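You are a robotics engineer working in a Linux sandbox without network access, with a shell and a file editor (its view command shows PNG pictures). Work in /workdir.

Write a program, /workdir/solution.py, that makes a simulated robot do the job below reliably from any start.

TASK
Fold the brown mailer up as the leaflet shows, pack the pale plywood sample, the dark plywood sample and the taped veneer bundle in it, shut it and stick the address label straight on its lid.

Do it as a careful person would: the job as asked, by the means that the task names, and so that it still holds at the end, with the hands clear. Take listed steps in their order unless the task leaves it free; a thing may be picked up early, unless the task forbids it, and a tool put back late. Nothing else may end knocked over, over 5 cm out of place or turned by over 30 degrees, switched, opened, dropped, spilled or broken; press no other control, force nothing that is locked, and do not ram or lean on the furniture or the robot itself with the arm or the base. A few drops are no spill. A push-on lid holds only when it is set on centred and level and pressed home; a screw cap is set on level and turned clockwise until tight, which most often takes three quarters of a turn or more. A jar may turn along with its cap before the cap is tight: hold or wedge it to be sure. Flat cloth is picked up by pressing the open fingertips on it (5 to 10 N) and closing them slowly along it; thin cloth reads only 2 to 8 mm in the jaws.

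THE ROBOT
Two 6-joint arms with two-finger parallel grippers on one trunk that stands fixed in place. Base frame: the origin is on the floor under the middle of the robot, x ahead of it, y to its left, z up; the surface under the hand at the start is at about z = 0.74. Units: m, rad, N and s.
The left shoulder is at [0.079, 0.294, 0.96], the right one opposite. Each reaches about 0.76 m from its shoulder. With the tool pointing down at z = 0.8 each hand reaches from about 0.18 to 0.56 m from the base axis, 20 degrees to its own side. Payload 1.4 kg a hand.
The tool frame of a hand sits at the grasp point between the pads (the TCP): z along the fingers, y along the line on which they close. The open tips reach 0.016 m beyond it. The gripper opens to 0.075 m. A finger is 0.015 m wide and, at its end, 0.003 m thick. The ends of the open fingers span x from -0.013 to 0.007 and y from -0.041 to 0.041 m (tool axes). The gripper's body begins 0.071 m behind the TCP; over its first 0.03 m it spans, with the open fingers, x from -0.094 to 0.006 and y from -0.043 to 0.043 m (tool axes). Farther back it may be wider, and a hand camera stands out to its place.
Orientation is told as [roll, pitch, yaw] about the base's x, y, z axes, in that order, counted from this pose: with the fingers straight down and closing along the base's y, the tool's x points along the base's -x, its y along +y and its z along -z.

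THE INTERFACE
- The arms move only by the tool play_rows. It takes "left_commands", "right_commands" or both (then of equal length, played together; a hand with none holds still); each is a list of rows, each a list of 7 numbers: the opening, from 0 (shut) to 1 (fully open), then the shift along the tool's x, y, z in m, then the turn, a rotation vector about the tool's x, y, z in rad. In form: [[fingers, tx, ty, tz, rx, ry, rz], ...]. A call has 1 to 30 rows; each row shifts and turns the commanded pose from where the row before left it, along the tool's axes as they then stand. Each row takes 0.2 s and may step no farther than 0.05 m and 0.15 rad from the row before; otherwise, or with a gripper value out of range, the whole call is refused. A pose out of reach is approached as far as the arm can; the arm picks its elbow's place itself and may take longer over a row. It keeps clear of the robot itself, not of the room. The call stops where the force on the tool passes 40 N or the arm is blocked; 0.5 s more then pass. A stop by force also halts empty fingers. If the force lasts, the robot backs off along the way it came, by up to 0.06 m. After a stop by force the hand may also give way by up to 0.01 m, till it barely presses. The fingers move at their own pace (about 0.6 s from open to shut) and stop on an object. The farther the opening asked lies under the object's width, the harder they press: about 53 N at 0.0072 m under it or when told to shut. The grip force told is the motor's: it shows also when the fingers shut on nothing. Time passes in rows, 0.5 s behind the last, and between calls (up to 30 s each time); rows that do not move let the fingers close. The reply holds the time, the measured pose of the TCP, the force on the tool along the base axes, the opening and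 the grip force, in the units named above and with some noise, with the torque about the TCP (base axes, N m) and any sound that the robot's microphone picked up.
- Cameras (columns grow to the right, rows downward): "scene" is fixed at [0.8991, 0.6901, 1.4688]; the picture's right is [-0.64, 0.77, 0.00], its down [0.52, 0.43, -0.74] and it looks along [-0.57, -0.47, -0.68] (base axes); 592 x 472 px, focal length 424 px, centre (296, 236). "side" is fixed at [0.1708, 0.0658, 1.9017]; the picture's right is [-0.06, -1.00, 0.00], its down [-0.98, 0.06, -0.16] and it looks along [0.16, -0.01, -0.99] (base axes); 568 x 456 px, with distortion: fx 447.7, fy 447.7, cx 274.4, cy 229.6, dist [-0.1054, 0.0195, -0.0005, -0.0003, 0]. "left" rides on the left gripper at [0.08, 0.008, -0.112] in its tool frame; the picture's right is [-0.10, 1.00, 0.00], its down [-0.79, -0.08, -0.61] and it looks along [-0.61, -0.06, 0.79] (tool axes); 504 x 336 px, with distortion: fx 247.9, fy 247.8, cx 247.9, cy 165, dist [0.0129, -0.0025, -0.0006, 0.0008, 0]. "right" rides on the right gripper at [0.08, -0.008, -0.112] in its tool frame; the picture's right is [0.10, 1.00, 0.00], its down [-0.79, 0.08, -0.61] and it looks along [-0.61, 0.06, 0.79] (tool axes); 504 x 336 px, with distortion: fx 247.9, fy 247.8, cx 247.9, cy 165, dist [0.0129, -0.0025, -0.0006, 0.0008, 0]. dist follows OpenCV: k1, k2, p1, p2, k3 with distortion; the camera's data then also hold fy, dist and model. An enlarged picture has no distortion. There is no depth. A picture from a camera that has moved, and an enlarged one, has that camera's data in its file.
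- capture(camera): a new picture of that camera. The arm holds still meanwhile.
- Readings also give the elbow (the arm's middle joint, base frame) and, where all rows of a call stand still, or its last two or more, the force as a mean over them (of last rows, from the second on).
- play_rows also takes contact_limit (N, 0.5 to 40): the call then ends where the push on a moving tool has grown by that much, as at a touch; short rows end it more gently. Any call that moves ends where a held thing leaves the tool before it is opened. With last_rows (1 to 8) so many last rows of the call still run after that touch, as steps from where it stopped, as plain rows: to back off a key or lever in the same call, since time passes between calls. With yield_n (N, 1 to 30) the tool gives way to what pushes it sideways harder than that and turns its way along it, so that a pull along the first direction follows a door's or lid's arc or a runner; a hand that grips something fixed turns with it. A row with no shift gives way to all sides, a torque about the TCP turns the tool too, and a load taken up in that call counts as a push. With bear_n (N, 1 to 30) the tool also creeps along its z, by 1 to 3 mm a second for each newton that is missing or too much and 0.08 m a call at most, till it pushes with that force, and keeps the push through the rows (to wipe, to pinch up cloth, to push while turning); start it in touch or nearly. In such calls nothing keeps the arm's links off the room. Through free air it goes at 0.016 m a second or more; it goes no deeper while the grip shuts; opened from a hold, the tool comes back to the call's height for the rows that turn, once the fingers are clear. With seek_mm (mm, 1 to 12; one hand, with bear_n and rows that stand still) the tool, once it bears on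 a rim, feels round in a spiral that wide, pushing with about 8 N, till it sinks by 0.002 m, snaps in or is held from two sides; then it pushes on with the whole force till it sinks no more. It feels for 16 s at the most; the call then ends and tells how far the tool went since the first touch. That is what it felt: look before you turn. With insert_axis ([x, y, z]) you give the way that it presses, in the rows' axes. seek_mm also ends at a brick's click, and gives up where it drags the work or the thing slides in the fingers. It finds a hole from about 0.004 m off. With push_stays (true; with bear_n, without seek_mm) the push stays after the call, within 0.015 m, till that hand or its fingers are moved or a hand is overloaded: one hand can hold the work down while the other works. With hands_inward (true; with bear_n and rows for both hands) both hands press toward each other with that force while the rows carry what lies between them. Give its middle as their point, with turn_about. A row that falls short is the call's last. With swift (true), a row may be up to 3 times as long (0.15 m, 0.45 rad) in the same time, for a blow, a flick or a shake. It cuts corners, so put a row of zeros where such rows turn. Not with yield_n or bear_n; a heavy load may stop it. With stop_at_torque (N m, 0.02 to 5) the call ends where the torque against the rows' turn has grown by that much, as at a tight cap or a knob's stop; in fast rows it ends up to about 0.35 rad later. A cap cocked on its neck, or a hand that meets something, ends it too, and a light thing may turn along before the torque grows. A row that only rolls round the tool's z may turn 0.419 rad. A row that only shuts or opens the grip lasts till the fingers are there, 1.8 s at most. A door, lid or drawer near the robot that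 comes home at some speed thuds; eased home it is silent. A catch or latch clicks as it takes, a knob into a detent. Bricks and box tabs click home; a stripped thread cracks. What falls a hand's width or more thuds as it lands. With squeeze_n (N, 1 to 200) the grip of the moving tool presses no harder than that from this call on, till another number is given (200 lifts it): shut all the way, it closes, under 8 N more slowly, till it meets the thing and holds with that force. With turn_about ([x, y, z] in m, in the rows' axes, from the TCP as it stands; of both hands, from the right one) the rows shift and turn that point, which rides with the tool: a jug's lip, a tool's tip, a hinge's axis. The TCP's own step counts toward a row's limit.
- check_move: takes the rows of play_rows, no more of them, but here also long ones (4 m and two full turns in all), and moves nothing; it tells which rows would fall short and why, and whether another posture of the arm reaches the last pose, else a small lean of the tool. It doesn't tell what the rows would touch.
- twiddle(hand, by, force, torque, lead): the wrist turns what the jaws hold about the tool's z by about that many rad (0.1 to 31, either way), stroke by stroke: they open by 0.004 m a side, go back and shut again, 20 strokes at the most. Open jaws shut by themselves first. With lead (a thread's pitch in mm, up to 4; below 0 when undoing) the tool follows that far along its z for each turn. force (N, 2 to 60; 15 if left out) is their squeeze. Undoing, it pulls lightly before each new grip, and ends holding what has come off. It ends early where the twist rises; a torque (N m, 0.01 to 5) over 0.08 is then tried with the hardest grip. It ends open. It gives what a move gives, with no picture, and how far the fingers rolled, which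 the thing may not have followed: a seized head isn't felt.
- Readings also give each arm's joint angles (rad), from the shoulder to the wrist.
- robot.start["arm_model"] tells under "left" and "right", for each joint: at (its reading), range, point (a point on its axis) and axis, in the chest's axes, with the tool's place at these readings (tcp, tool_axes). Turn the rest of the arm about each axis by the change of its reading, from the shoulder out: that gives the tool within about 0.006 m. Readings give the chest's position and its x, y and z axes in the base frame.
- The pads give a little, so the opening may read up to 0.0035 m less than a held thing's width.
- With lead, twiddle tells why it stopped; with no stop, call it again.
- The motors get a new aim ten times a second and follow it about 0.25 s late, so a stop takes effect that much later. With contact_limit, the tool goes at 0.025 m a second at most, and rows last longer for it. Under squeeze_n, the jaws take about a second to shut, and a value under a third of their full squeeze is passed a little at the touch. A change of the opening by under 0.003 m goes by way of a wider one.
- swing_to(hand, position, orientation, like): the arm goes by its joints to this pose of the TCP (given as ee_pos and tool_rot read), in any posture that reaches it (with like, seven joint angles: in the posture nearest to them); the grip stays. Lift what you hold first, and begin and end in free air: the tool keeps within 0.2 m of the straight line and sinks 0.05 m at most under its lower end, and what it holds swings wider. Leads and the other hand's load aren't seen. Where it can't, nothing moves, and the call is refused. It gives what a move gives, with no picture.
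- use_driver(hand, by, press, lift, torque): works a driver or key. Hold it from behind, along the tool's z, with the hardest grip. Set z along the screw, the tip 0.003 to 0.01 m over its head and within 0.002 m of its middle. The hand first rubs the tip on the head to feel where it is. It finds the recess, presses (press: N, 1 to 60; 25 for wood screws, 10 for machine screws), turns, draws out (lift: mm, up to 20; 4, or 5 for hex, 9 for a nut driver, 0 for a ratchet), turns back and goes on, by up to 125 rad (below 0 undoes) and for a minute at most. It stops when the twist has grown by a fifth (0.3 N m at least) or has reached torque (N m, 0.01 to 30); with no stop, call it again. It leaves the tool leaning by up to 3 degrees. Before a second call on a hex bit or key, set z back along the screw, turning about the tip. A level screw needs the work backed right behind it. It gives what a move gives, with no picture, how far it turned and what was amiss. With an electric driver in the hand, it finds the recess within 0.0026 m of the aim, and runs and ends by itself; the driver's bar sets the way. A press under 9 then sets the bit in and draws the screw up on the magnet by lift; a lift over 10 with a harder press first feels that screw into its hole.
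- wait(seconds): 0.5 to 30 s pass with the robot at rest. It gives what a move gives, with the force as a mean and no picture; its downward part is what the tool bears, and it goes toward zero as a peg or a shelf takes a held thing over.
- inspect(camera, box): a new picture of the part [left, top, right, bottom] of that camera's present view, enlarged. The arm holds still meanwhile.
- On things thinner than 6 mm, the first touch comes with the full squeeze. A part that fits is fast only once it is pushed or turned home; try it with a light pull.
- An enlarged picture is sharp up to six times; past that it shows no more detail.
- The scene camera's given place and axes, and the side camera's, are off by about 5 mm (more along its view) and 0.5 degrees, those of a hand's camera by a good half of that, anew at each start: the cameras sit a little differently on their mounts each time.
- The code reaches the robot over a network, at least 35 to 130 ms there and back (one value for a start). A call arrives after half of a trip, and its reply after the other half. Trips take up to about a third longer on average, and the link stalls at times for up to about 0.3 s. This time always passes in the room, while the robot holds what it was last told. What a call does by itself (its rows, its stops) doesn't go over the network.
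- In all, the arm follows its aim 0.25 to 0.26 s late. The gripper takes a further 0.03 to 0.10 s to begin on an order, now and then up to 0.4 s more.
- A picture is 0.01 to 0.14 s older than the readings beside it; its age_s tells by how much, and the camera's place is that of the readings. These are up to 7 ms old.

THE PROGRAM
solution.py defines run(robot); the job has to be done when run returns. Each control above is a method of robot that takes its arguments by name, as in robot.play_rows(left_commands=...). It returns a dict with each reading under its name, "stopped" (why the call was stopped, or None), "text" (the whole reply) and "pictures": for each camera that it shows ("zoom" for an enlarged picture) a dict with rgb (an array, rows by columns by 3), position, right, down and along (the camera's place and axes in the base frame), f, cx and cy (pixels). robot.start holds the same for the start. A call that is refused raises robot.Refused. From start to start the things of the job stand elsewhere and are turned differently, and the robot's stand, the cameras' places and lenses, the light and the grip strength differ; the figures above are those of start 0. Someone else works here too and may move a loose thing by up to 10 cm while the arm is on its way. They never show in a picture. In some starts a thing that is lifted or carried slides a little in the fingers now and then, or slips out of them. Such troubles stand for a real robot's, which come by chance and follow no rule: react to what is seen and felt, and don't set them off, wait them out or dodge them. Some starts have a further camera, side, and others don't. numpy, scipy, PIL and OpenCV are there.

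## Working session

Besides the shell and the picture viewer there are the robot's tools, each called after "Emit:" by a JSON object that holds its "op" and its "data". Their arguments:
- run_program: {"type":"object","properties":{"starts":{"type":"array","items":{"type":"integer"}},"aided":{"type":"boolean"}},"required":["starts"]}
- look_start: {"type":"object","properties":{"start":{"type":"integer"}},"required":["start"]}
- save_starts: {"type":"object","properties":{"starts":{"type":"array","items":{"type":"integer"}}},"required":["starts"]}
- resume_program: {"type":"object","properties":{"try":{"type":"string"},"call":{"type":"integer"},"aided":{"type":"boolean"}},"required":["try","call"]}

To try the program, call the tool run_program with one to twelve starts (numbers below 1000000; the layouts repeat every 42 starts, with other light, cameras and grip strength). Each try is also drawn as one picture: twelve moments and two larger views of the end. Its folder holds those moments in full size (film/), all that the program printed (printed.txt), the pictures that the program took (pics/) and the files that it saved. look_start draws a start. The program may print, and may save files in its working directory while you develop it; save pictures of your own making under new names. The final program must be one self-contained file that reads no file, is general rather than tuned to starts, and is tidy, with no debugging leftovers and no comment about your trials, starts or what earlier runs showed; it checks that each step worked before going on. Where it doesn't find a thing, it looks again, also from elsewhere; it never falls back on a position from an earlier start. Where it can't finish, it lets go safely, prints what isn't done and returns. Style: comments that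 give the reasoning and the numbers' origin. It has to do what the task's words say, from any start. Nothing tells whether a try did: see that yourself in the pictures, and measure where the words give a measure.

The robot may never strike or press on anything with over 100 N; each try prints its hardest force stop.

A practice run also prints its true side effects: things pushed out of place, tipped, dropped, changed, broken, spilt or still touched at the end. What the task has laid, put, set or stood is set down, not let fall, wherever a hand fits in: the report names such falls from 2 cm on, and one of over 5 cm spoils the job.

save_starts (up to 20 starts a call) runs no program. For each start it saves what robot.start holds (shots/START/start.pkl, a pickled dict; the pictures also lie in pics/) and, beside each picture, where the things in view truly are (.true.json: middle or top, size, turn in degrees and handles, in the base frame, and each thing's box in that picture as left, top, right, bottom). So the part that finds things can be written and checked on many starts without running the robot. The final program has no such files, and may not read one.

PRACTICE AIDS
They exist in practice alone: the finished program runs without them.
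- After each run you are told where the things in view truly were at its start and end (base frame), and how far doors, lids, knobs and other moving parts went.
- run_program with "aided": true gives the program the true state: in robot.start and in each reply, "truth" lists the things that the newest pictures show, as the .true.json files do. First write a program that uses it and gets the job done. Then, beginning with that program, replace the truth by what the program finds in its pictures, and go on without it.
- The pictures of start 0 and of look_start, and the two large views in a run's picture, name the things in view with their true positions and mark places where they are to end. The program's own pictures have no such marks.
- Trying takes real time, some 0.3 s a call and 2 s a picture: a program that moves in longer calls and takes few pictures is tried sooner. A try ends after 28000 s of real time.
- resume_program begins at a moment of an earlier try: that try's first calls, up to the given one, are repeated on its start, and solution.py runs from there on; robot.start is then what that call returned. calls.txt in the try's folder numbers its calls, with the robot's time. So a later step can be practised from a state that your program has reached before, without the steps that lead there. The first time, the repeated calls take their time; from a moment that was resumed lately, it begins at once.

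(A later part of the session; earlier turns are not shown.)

View /workdir/view/rect.png

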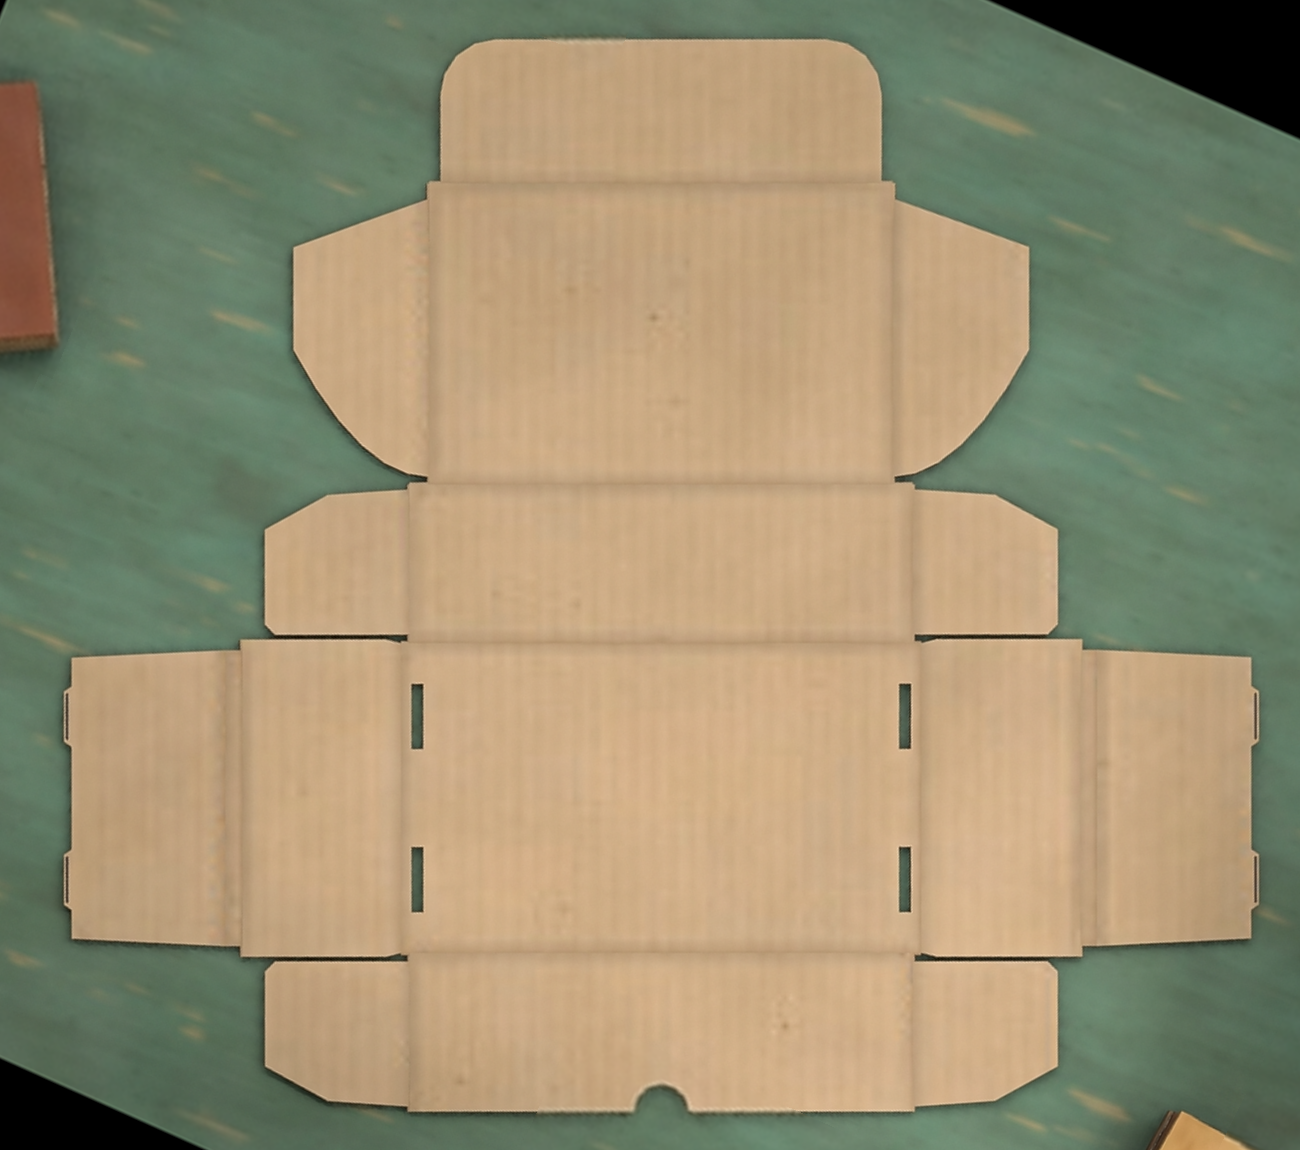

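```bash
cd /workdir; wc -l src/*.py tools/*
```

```text
   115 src/dev.py
    91 src/end.py
    28 src/geo.py
    26 src/kin.py
   215 src/lib.py
   126 src/lib_v1.py
   170 src/lib_v3.py
   253 src/ops.py
    30 src/ops_v1.py
   100 src/ops_v2.py
   108 src/ops_v3.py
   237 src/ops_v4.py
   150 src/plan.py
   130 src/vis.py
    47 src/x0.py
    41 src/x1.py
    54 src/x10.py
    19 src/x2.py
    21 src/x3.py
    22 src/x4.py
    21 src/x5.py
    18 src/x6.py
    47 src/x7.py
    50 src/x8.py
    52 src/x9.py
    15 src/xc.py
    37 tools/cal.py
    44 tools/cal2.py
    33 tools/cal3.py
    10 tools/cals.pkl
    42 tools/design.py
    26 tools/dry.py
    49 tools/fing.py
     6 tools/keep.py
     3 tools/last.sh
    13 tools/lay.py
    42 tools/layouts.pkl
    15 tools/mk.py
    50 tools/mock.py
    54 tools/o.py
     6 tools/off.py
    16 tools/parts.py
    60 tools/pl.py
    93 tools/plan.py
  2754 tools/pnp.pkl
     1 tools/poses.npy
     6 tools/rec.py
     8 tools/ser.py
    10 tools/summ.py
    17 tools/t1.py
    29 tools/vz.py
  5610 total
```

```bash
cd /workdir; cat src/lib.py src/geo.py
```

```text
import numpy as np, cv2, time, copy, pickle, os, re
from scipy.spatial.transform import Rotation as Rot
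np.set_printoptions(precision=1,suppress=True,linewidth=200)
A=np.array; rad=np.radians; deg=np.degrees; norm=np.linalg.norm
START=int((os.path.basename(os.getcwd())+'start0').split('start')[1]); VAR=START//42
LOG=open('log.txt','w'); REC=open('rec.pkl','wb')
def log(*a): print(*a,file=LOG,flush=True)
def unit(v): v=A(v,float); return v/norm(v)
def expm(v): return cv2.Rodrigues(A(v,float))[0]
def logm(R): return Rot.from_matrix(R).as_rotvec()
def rot(ax,d): return expm(unit(ax)*rad(d))
def frame(z,x):
    z=unit(z); x=unit(A(x,float)-z*(z@A(x,float))); return np.stack([x,np.cross(z,x),z],1)
def dirv(tilt,az): return A([np.sin(rad(tilt))*np.cos(rad(az)),np.sin(rad(tilt))*np.sin(rad(az)),-np.cos(rad(tilt))])
def aim(tilt,az,roll=0):
    """tool pointing toward az, tilt from straight down; roll 0 has the camera underneath/behind, +90 on the left of the pointing way"""
    return frame(dirv(tilt,az),dirv(tilt-90,az))@rot(Z,roll)
X,Y,Z=np.eye(3)
TIP=A([2.,0,15]); KJ=A([80,80,80,10,10,10.]); DEAD=rad([.24,.68,.42,.3,.4,.4]); TABLE=740.; GIVE=A([.001,.001,.0008,.006,.006,.006])
LIM=A([[-2.583,3.019],[-1.536,2.059],[.035,3.054],[-1.536,1.536],[.035,3.107],[-2.059,2.059]])
LEFT,RIGHT=-1,1; NAME={LEFT:'left',RIGHT:'right'}
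L1,L2,L3,KINK,WRIST=264.,252.3,73.5,.2405,A([44.,0,167.])
class Short(Exception): pass
class Stopped(Short): pass
def fk(h,q):
    """place and axes of the tool, and a point on each joint's axis and that axis, for joint angles q[...,6]"""
    q1,q2,q3,q4,q5,q6=np.moveaxis(q[...,None],-2,0); sin,cos=np.sin,np.cos
    er=X*cos(h*q1)+Y*sin(h*q1); et=Y*cos(h*q1)-X*sin(h*q1); d=lambda a:er*sin(a)+Z*cos(a); ph=q2+q3+q4
    p0=A([60,-300*h,960.])+0*er; p1=p0+20*er; p2=p1+L1*d(q2); p3=p2+L2*d(q2+q3-KINK); w=p3+L3*d(ph)
    x=d(ph+np.pi/2); y=et*sin(q5)-h*d(ph)*cos(q5); z=h*et*cos(q5)+d(ph)*sin(q5)
    R=np.stack([x*cos(q6)+h*y*sin(q6),y*cos(q6)-h*x*sin(q6),z],-1)
    return w+R@WRIST,R,np.stack([p0,p1,p2,p3,w,w],-2),np.stack([h*Z+0*er,et,et,et,h*x,h*z],-2)
def ik(h,p,R):
    """joint angles for poses p[...,3], R[...,3,3] and the least distance to a joint's end (below 0: out of reach)"""
    w=p-R@WRIST-[60,-300*h,960]; az=np.arctan2(w[...,1],w[...,0]); er=np.stack([np.cos(az),np.sin(az),0*az],-1); et=np.cross(Z,er)
    dot=lambda a,b:(a*b).sum(-1); x,z=R[...,0],R[...,2]
    be=np.arcsin(np.clip(dot(z,et),-1,1)); ph=np.arctan2(dot(z,er),z[...,2])%(2*np.pi)
    n=-er*np.cos(ph)[...,None]+Z*np.sin(ph)[...,None]; ro=np.arctan2(dot(x,np.cross(n,z)),-dot(x,n))
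    r=dot(w,er)-20-L3*np.sin(ph); u=w[...,2]-L3*np.cos(ph); c=(r*r+u*u-L1*L1-L2*L2)/(2*L1*L2); e=np.arccos(np.clip(c,-1,1))
    q2=np.arctan2(r,u)-np.arctan2(L2*np.sin(e),L1+L2*np.cos(e)); q=np.stack([h*az,q2,e+KINK,ph-q2-e-KINK,np.pi/2-h*be,h*ro],-1)
    return q,np.minimum(np.minimum(q-LIM[:,0],LIM[:,1]-q).min(-1),2*(.97-c))
class G:
    """goal of a hand: tool point pt at p with axes R (box frame), opening g in mm, pressing with F"""
    def __init__(s,p,R,g=0,F=(0,0,0),pt=TIP): s.p=A(p,float); s.R=R; s.g=g; s.F=A(F,float); s.pt=A(pt,float)
    def but(s,**k):
        d=dict(p=s.p,R=s.R,g=s.g,F=s.F,pt=s.pt); d.update(k); return G(**d)
    def by(s,*d,**k): return s.but(p=s.p+A(d),**k)
    def side(s,h):
        if h==RIGHT: return s
        m=A([-1,1,1]); t=A([1,-1,1]); return G(s.p*m,m[:,None]*s.R*t,s.g,s.F*m,s.pt*t)
def mount(h): return frame([-.609,h*.0597,.791],[h*.0975,.9952,0]),A([80,-8.*h,-111.6])
def weight(O,W,hand):
    """torque of the arm's own weight about each joint, N m"""
    c=A([O[0],(O[1]+O[2])/2,(O[2]+O[3])/2,O[4],O[4],hand]); m=A([0,1.2,1,.5,0,.9])*.00981
    M=np.cumsum(m[::-1])[::-1]; lever=np.cumsum((c*m[:,None])[::-1],0)[::-1]-O*M[:,None]
    return lever[:,0]*W[:,1]-lever[:,1]*W[:,0]
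# spread of the hidden errors: joint zeros, joint give per N m, joint play, link lengths, base tilt, base shift, camera turn, camera shift
SPREAD=np.r_[rad([2,1.5,1.5,2.5,1.5,4]),0,.001,.001,.005,.005,0,rad([.06]*6),[2]*5,rad([.5,.5]),12,12,4,rad([.25]*3),3,3,3]
USUAL=np.r_[[0]*6,0,.0009,.0005,.005,.005,0,rad([-.13,-.04,-.01,0,-.07,-.04]),[0]*16]
def true_pose(h,q,play,cal):
    p,R,O,W=fk(h,q); p,R,O,W=fk(h,q+cal[:6]+cal[6:12]*weight(O,W,p+R@[-44,0,-90.])+cal[12:18]*play/DEAD)
    d=O[1:5]-O[:4]; p=p+cal[18:22]@(d/norm(d,axis=1)[:,None])+cal[22]*W[1]; Q=expm([cal[23],cal[24],0])
    return O[0]+Q@(p-O[0])+cal[25:28],Q@R
def true_camera(h,q,play,cal):
    p,R=true_pose(h,q,play,cal); Rm,pm=mount(h); return R@expm(cal[28:31])@Rm,p+R@(pm+cal[31:34])
class Arm:
    def __init__(s,h,start): s.h=h; s.cal=USUAL.copy(); s.doubt=np.eye(len(USUAL)); s.read(start); s.g=s.opening; s.rest(); s.astray=False
    def pose(s,q): return true_pose(s.h,q,s.play,s.cal)
    def solve(s,p,R,q):
        """joint readings that truly put the tool at p, R; q is a posture near by"""
        for _ in range(2):
            pt,Rt=s.pose(q); pn,Rn,_,_=fk(s.h,q); q,m=ik(s.h,p+pn-pt,R@Rt.T@Rn)
        return q,m
    def read(s,l):
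        n=NAME[s.h]; s.qm=np.delete(A(l[n+'_joint angles']),2); s.opening=l[n+'_opening']*1000; s.force=A(l[n+'_force']); s.grip=l[n+'_grasp_force']
    def rest(s): s.q=s.qm.copy(); s.qc=s.qm.copy(); s.F=np.zeros(3); s.play=np.zeros(6); s.bend=np.zeros(6); s.trim=np.zeros(6); s.pt=TIP
    def state(s): return {k:getattr(s,k) for k in('q','qc','F','play','bend','trim','pt','g','cal')}
class Rig:
    def __init__(s,robot):
        s.r=robot; s.last=robot.start; s.arm={h:Arm(h,robot.start) for h in NAME}; s.th={}; s.ang={}; s.handle=None; s.nz=0; s.clicks=0
        s.cams=dict(robot.start['pictures'])
        if CMD:
            for h in NAME: s.arm[h].__dict__.update(CMD[h])
            s.th,s.ang=CMD['th'],CMD['ang']; s.set(*CMD['box'])
        s.truth()
    def truth(s):
        for t in s.last.get('truth',[]):
            s.th[t['name']]=t
            if 'now' in t: s.ang[''.join(w[0] for w in t['name'].split()[2:])]=t['now']
    def box(s):
        m=s.th['brown mailer']; s.set(m['centre'][0]*1000,m['centre'][1]*1000,m['yaw']); s.blocks={}; s.things={}
        for n,t in s.th.items():
            c=A(t['centre'])*1000 if 'centre' in t else 0
            if n=='address label':
                s.things['label']=(*c[:2],t['yaw']); s.feeder=getattr(s,'feeder',None) or Block([*(c+38*rot(Z,t['yaw'])@Y)[:2],777],t['yaw'],[60,59,38]); s.blocks['feeder']=s.feeder
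            elif 'sample' in n or 'bundle' in n: k=n.split()[0]; s.things[k]=(*c[:2],t['yaw']); s.blocks[k]=Block(c,t['yaw'],A(t['size'])*500)
    def set(s,x,y,yaw): s.c=A([x,y,TABLE]); s.yaw=yaw; s.M=rot(Z,yaw)
    def into(s,g,pose):
        """a goal given in the frame of a thing at this pose, in the mailer's frame"""
        M=s.M.T@rot(Z,pose[2]); return g.but(p=s.M.T@([*pose[:2],TABLE]-s.c)+M@g.p,R=M@g.R,F=M@g.F)
    def world(s,x,y,yaw): return (*(s.c+s.M@[x,y,0])[:2],s.yaw+yaw)
    def at(s,h,pt=TIP):
        p,R=s.arm[h].pose(s.arm[h].qm-s.arm[h].bend); return s.M.T@(p+R@pt-s.c)
    def axes(s,h): return s.M.T@s.arm[h].pose(s.arm[h].qm-s.arm[h].bend)[1]
    def goal(s,h,pt=TIP):
        a=s.arm[h]; p,R=a.pose(a.q); return G(s.M.T@(p+R@pt-s.c),s.M.T@R,a.g,s.M.T@a.F,pt)
    def need(s,h):
        """the further force that would bring the tool point to its goal"""
        a=s.arm[h]; p,R,O,W=fk(h,a.q); J=np.cross(W,p+R@a.pt-O); C=J.T@(J/KJ[:,None])/1000+1.5*np.eye(3)
        return s.M.T@np.linalg.solve(C,s.M@(s.goal(h,a.pt).p-s.at(h,a.pt)))
    def go(s,T,v=40,tag='',hold=0,w=0.12,rows=1,tries=1,**k):
        T={h:(g if isinstance(g,list) else [g]) for h,g in T.items()}
        seq={h:[] for h in T}; cur={h:s.arm[h].state() for h in T}
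        for i in range(max(map(len,T.values()))):
            n=rows; leg={}
            for h,gs in T.items():
                g=gs[min(i,len(gs)-1)]; c=cur[h]; p,R=s.arm[h].pose(c['q']); p=p+R@g.pt
                dp=s.c+s.M@g.p-p; dr=logm(R.T@s.M@g.R); dF=s.M@g.F-c['F']; leg[h]=(g,p,R,dp,dr,dF,c['F'],c['g'],c['pt'])
                n=max(n,int(np.ceil(max(norm(dp)/v,norm(dr)/w,norm(dF)/5)-1e-3)))
            for h,(g,p,R,dp,dr,dF,F0,g0,pt0) in leg.items():
                for j in range(1,n+1):
                    u=j/n; c=cur[h]; Q=R@expm(dr*u); P=p+dp*u; q,m=s.arm[h].solve(P-Q@g.pt,Q,c['q'])
                    if m<-.03: raise Short(f'{tag} {h} ik {deg(m):.0f} leg {i} {deg(q).round()}')
                    pn,Rn,O,W=fk(h,q); F=F0+dF*u; play=np.clip(c['play']+2*(q-c['q']),-DEAD,DEAD)
                    J=np.cross(W,pn+Rn@(pt0+(g.pt-pt0)*u)-O); tau=J@F/1000; tau*=min(1,92/(norm(tau*(1/KJ+GIVE)@J)+1e-6))
                    qc=np.clip(q+play+c['trim']+tau*(1/KJ+GIVE),LIM[:,0]+.01,LIM[:,1]-.01)
                    cur[h]=dict(q=q,bend=tau*GIVE,trim=c['trim'],qc=qc,F=F,play=play,pt=g.pt,g=g0+(g.g-g0)*u); seq[h].append(cur[h])
        for h in seq: seq[h]+=[seq[h][-1]]*hold
        others={h:s.goal(h,a.pt) for h,a in s.arm.items() if h not in T and a.F.any()}
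        try: s.play(seq,tag,**k)
        except Stopped:
            tries+=.75*('left the tool' in s.last['text'])
            if tries<1: raise
            if others: s.go(others,tries=.9)
            left={h:g[int(np.argmin([norm(e.p-s.at(h,e.pt)) for e in g])):] for h,g in T.items()}; s.go(left,v=v*.7,tag=tag,hold=hold,w=w,tries=tries-1,**k)
    def exact(s,h,g,within=1.2,**k):
        """goes to a goal in free air and takes out what the joints' friction leaves"""
        s.go({h:g},**k); a=s.arm[h]
        for _ in range(4):
            if max(norm(s.at(h,pt)-s.goal(h,pt).p) for pt in(TIP+Y*a.g/2,TIP-Y*a.g/2))<within: break
            e=np.clip(a.q-a.qm,-.02,.02); s.play({h:[dict(a.state(),trim=a.trim+e,qc=a.qc+e)]},'')
    def grip(s,h,g,hold=1,**k):
        a=s.arm[h]; s.go({h:s.goal(h,a.pt).but(g=g)},hold=hold,**k)
    def joints(s,Q,g=None,tag=''):
        seq={}
        for h,way in Q.items():
            a=s.arm[h]; q0,play=a.q,a.play; seq[h]=[]
            for q in np.atleast_2d(way):
                play=np.clip(play+2*(q-q0),-DEAD,DEAD); n=int(np.ceil(np.abs(q-q0).max()/.1))
                seq[h]+=[dict(q=v,qc=v+play,F=np.zeros(3),play=play,bend=np.zeros(6),trim=np.zeros(6),pt=TIP,g=a.g if g is None else g) for v in np.linspace(q0,q,n+1)[1:]]; q0=q
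        n=max(map(len,seq.values()))
        if n: s.play({h:v+v[-1:]*(n-len(v)) for h,v in seq.items() if v},tag)
    def anchor(s,h):
        """rows are relative; after one that fell short, a swing to the present pose makes the commanded pose known again"""
        a=s.arm[h]; p,R,_,_=fk(h,a.qc); before=a.qm-a.qc
        try: s.last={**s.last,**s.r.swing_to(hand=NAME[h],position=list(p/1000),orientation=list(Rot.from_matrix(R@np.diag([-1,1,-1])).as_euler('xyz')),like=list(np.insert(a.qc,2,0)))}
        except s.r.Refused as e: a.astray=True; return log('anchor refused',e)
        a.read(s.last); a.astray=False; log('anchor',s.last['t'],deg(before),deg(a.qm-a.qc),s.last['stopped'] or '')
    def balls(s,h): a=s.arm[h]; return balls(h,a.q+a.cal[:6],a.g)+a.cal[25:28].astype(np.float32)
    def play(s,seq,tag,**k):
        T=seq; h=list(T)[0]
        steps=[]; first=prev={h:s.arm[h].state() for h in T}
        for i in range(len(seq[h])):
            ends={h:(fk(h,prev[h]['qc']),fk(h,seq[h][i]['qc'])) for h in T}
            n=int(np.ceil(max(max(norm(b[0]-a[0])/48,norm(logm(a[1].T@b[1]))/.145,1e-3) for a,b in ends.values())))
            for j in range(1,n+1): steps.append({h:dict(seq[h][i],qc=prev[h]['qc']+(seq[h][i]['qc']-prev[h]['qc'])*j/n) for h in T})
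            prev={h:seq[h][i] for h in T}
        for i in range(0,len(steps),30):
            kw={NAME[h]+'_commands':[] for h in T}
            for st in steps[i:i+30]:
                for h,c in st.items():
                    a=s.arm[h]; p,R,_,_=fk(h,a.qc); p1,R1,_,_=fk(h,c['qc']); a.__dict__.update(c)
                    kw[NAME[h]+'_commands'].append([float(np.clip(c['g']/75,0,1)),*(R.T@(p1-p)/1000),*logm(R.T@R1)])
            s.last=s.r.play_rows(**kw,**k); s.truth()
            for a in s.arm.values(): a.read(s.last)
            extra=[l for l in s.last['text'].split('\n') if len(l)>100 or not l.startswith(('t:','left_','right_','chest','left joints','right joints','stops so far'))]
            if extra: log('   !!',' | '.join(extra)[:400])
            reset=any('commanded pose is now' in l for l in extra)
            text=s.last['text']; s.clicks+='click' in text
            if reset:
                for h in s.arm: s.arm[h].rest(); s.anchor(h)
                s.last['text']=text
            pickle.dump((tag,{**{h:a.state() for h,a in s.arm.items()},'th':s.th,'ang':s.ang,'box':(*s.c[:2],s.yaw)},{a:b for a,b in s.last.items() if a!='pictures'}),REC); REC.flush()
            if reset: s.show(tag,T); log('   q',deg(s.arm[h].qm).round()); raise Stopped('stopped')
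            short=re.findall(r'(left|right) hand out of reach.*?row (\d+).*?short by ([\d.]+) m',s.last['text'])
            if short:
                k=i+min(int(row) for _,row,_ in short)-1
                for h in T:
                    a=s.arm[h]; a.__dict__.update(steps[k]); before=steps[k-1][h] if k else first[h]; lack=max([float(m)*1000 for n,_,m in short if n==NAME[h]],default=0)
                    a.qc=a.qc+(before['qc']-a.qc)*min(1,lack/(norm(fk(h,a.qc)[0]-fk(h,before['qc'])[0])+1e-6)); a.astray=a.astray or lack>0
                s.show(tag,T)
                if not all(norm(s.arm[h].F)>3 for h in T): raise Short('short')
                return
        if tag: s.show(tag,T)
    def follow(s,h,goals,cap=5,tags=None,**k):
        dF=np.zeros(3)
        for i,g in enumerate(goals):
            s.go({h:g.but(F=g.F+dF)},tag=f'{tags}{i}' if tags else '',**k); dF=dF+.7*s.need(h); dF*=min(1,cap/norm(dF))
    def show(s,tag='',T=(LEFT,RIGHT)):
        o=f"{tag} {s.last['t']}"; f=lambda v:' '.join(f'{x:.0f}' for x in v)
        for h in T:
            a=s.arm[h]; t=s.at(h,a.pt)
            o+=f" {NAME[h][0].upper()}[{f(t)}] d[{f(t-s.goal(h,a.pt).p)}] F[{f(s.M.T@a.force)}]"+(f" o{a.opening:.0f}" if a.opening>.5 else '')
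        if 'brown mailer' in s.th:
            m=s.th['brown mailer']; t=f" box[{f(s.M.T@(A(m['centre'])*1000-s.c))}]{m['yaw']-s.yaw:.0f}/{m['tilt']}".replace('-0','0')
            if t!=getattr(s,'bt',''): o+=t
            s.bt=t
        old=getattr(s,'shown',{}); log(o.replace('-0','0'),' '.join(f'{k}={v:.0f}' for k,v in sorted(s.ang.items()) if abs(v-old.get(k,0))>1.9))
        s.shown={k:(v if abs(v-old.get(k,0))>1.9 else old.get(k,0)) for k,v in s.ang.items()}
    def zoom(s,cam,p=(0,0,30),w=400):
        if cam not in s.cams or cam in NAME.values(): s.cams.update(s.r.capture(camera=cam)['pictures'])
        s.nz+=1
        c=s.cams[cam]; d=(s.c+s.M@A(p,float))/1000-c['position']; z=d@c['along']; u=A([c['cx'],c['cy']])+c['f']*A([d@c['right'],d@c['down']])/z
        h=w/1000*c['f']/z/2; H,Wd=c['rgb'].shape[:2]
        s.last={**s.last,**s.r.inspect(camera=cam,box=[max(0,int(u[0]-h)),max(0,int(u[1]-h*.8)),min(Wd,int(u[0]+h)),min(H,int(u[1]+h*.8))])}; s.truth()
# ---- blank model (mm, box frame; origin on the table under the middle of the base) ----
def _mirror(half): return half+[(-x,y) for x,y in half[::-1]]
def _arc(cx,cy,r,a,b,n=4): return [(cx+r*np.cos(t),cy+r*np.sin(t)) for t in rad(np.linspace(a,b,n))]
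PANELS={
 'base':(None,None,None,_mirror([(103.3,-61.5),(103.3,61.5)])),
 'fw':('base',(0,-61.5),(0,-1),_mirror([(0,-114.6),(7.8,-117.8),(11,-125.6),(101.2,-125.6),(101.2,-61.5)])[:-1]),
 'bw':('base',(0,61.5),(0,1),_mirror([(101.2,61.5),(101.2,124.3)])),
 'l':('bw',(0,124.3),(0,1),_mirror([(93.4,124.3),(93.4,244.2)])),
 'tf':('l',(0,244.2),(0,1),_mirror([(88.2,244.2)]+_arc(65.2,280.2,23,0,90))),
}
for _n,_s in (('r',1),('l',-1)):
    _m=lambda P,t=1:[(_s*x,t*y) for x,y in P]
    _ear=[(100,66),(154.6,66),(158.6,70),(158.6,107.6),(133.4,121.2),(100,123.6)]
    PANELS[_n+'fe']=('fw',(_s*100,0),(_s,0),_m(_ear,-1))
    PANELS[_n+'be']=('bw',(_s*100,0),(_s,0),_m(_ear))
    PANELS[_n+'ow']=('base',(_s*103.3,0),(_s,0),_m([(103.3,-63.2),(166.3,-63.2),(166.3,63.2),(103.3,63.2)]))
    PANELS[_n+'wt']=(_n+'ow',(_s*166.3,0),(_s,0),_m([(166.3,-59),(173.1,-59),(173.1,59),(166.3,59)]))
    PANELS[_n+'iw']=(_n+'wt',(_s*173.1,0),(_s,0),_m([(173.1,-58.8),(235.8,-56.2),(235.8,56.2),(173.1,58.8)]))
    PANELS[_n+'lw']=('l',(_s*92,0),(_s,0),_m([(92,238.8),(147,220),(147,178.8),(132.6,155.6),(120.6,140.8),(110.6,133.6),(100.6,129.6),(92,128.4)]))
def fold(ang):
    """rotation and shift that take each flat panel's points to where they are at these crease angles"""
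    T={}
    for n,(par,at,out,_) in PANELS.items():
        if par is None: T[n]=(np.eye(3),np.zeros(3)); continue
        h=A([at[0],at[1],1.5]); R=rot([out[1],-out[0],0],ang.get(n,0)); Rp,tp=T[par]
        T[n]=(Rp@R,Rp@(h-R@h)+tp)
    return T
def on(ang,n,x,y,z=1.5): R,t=fold(ang)[n]; return R@A([x,y,z])+t
```

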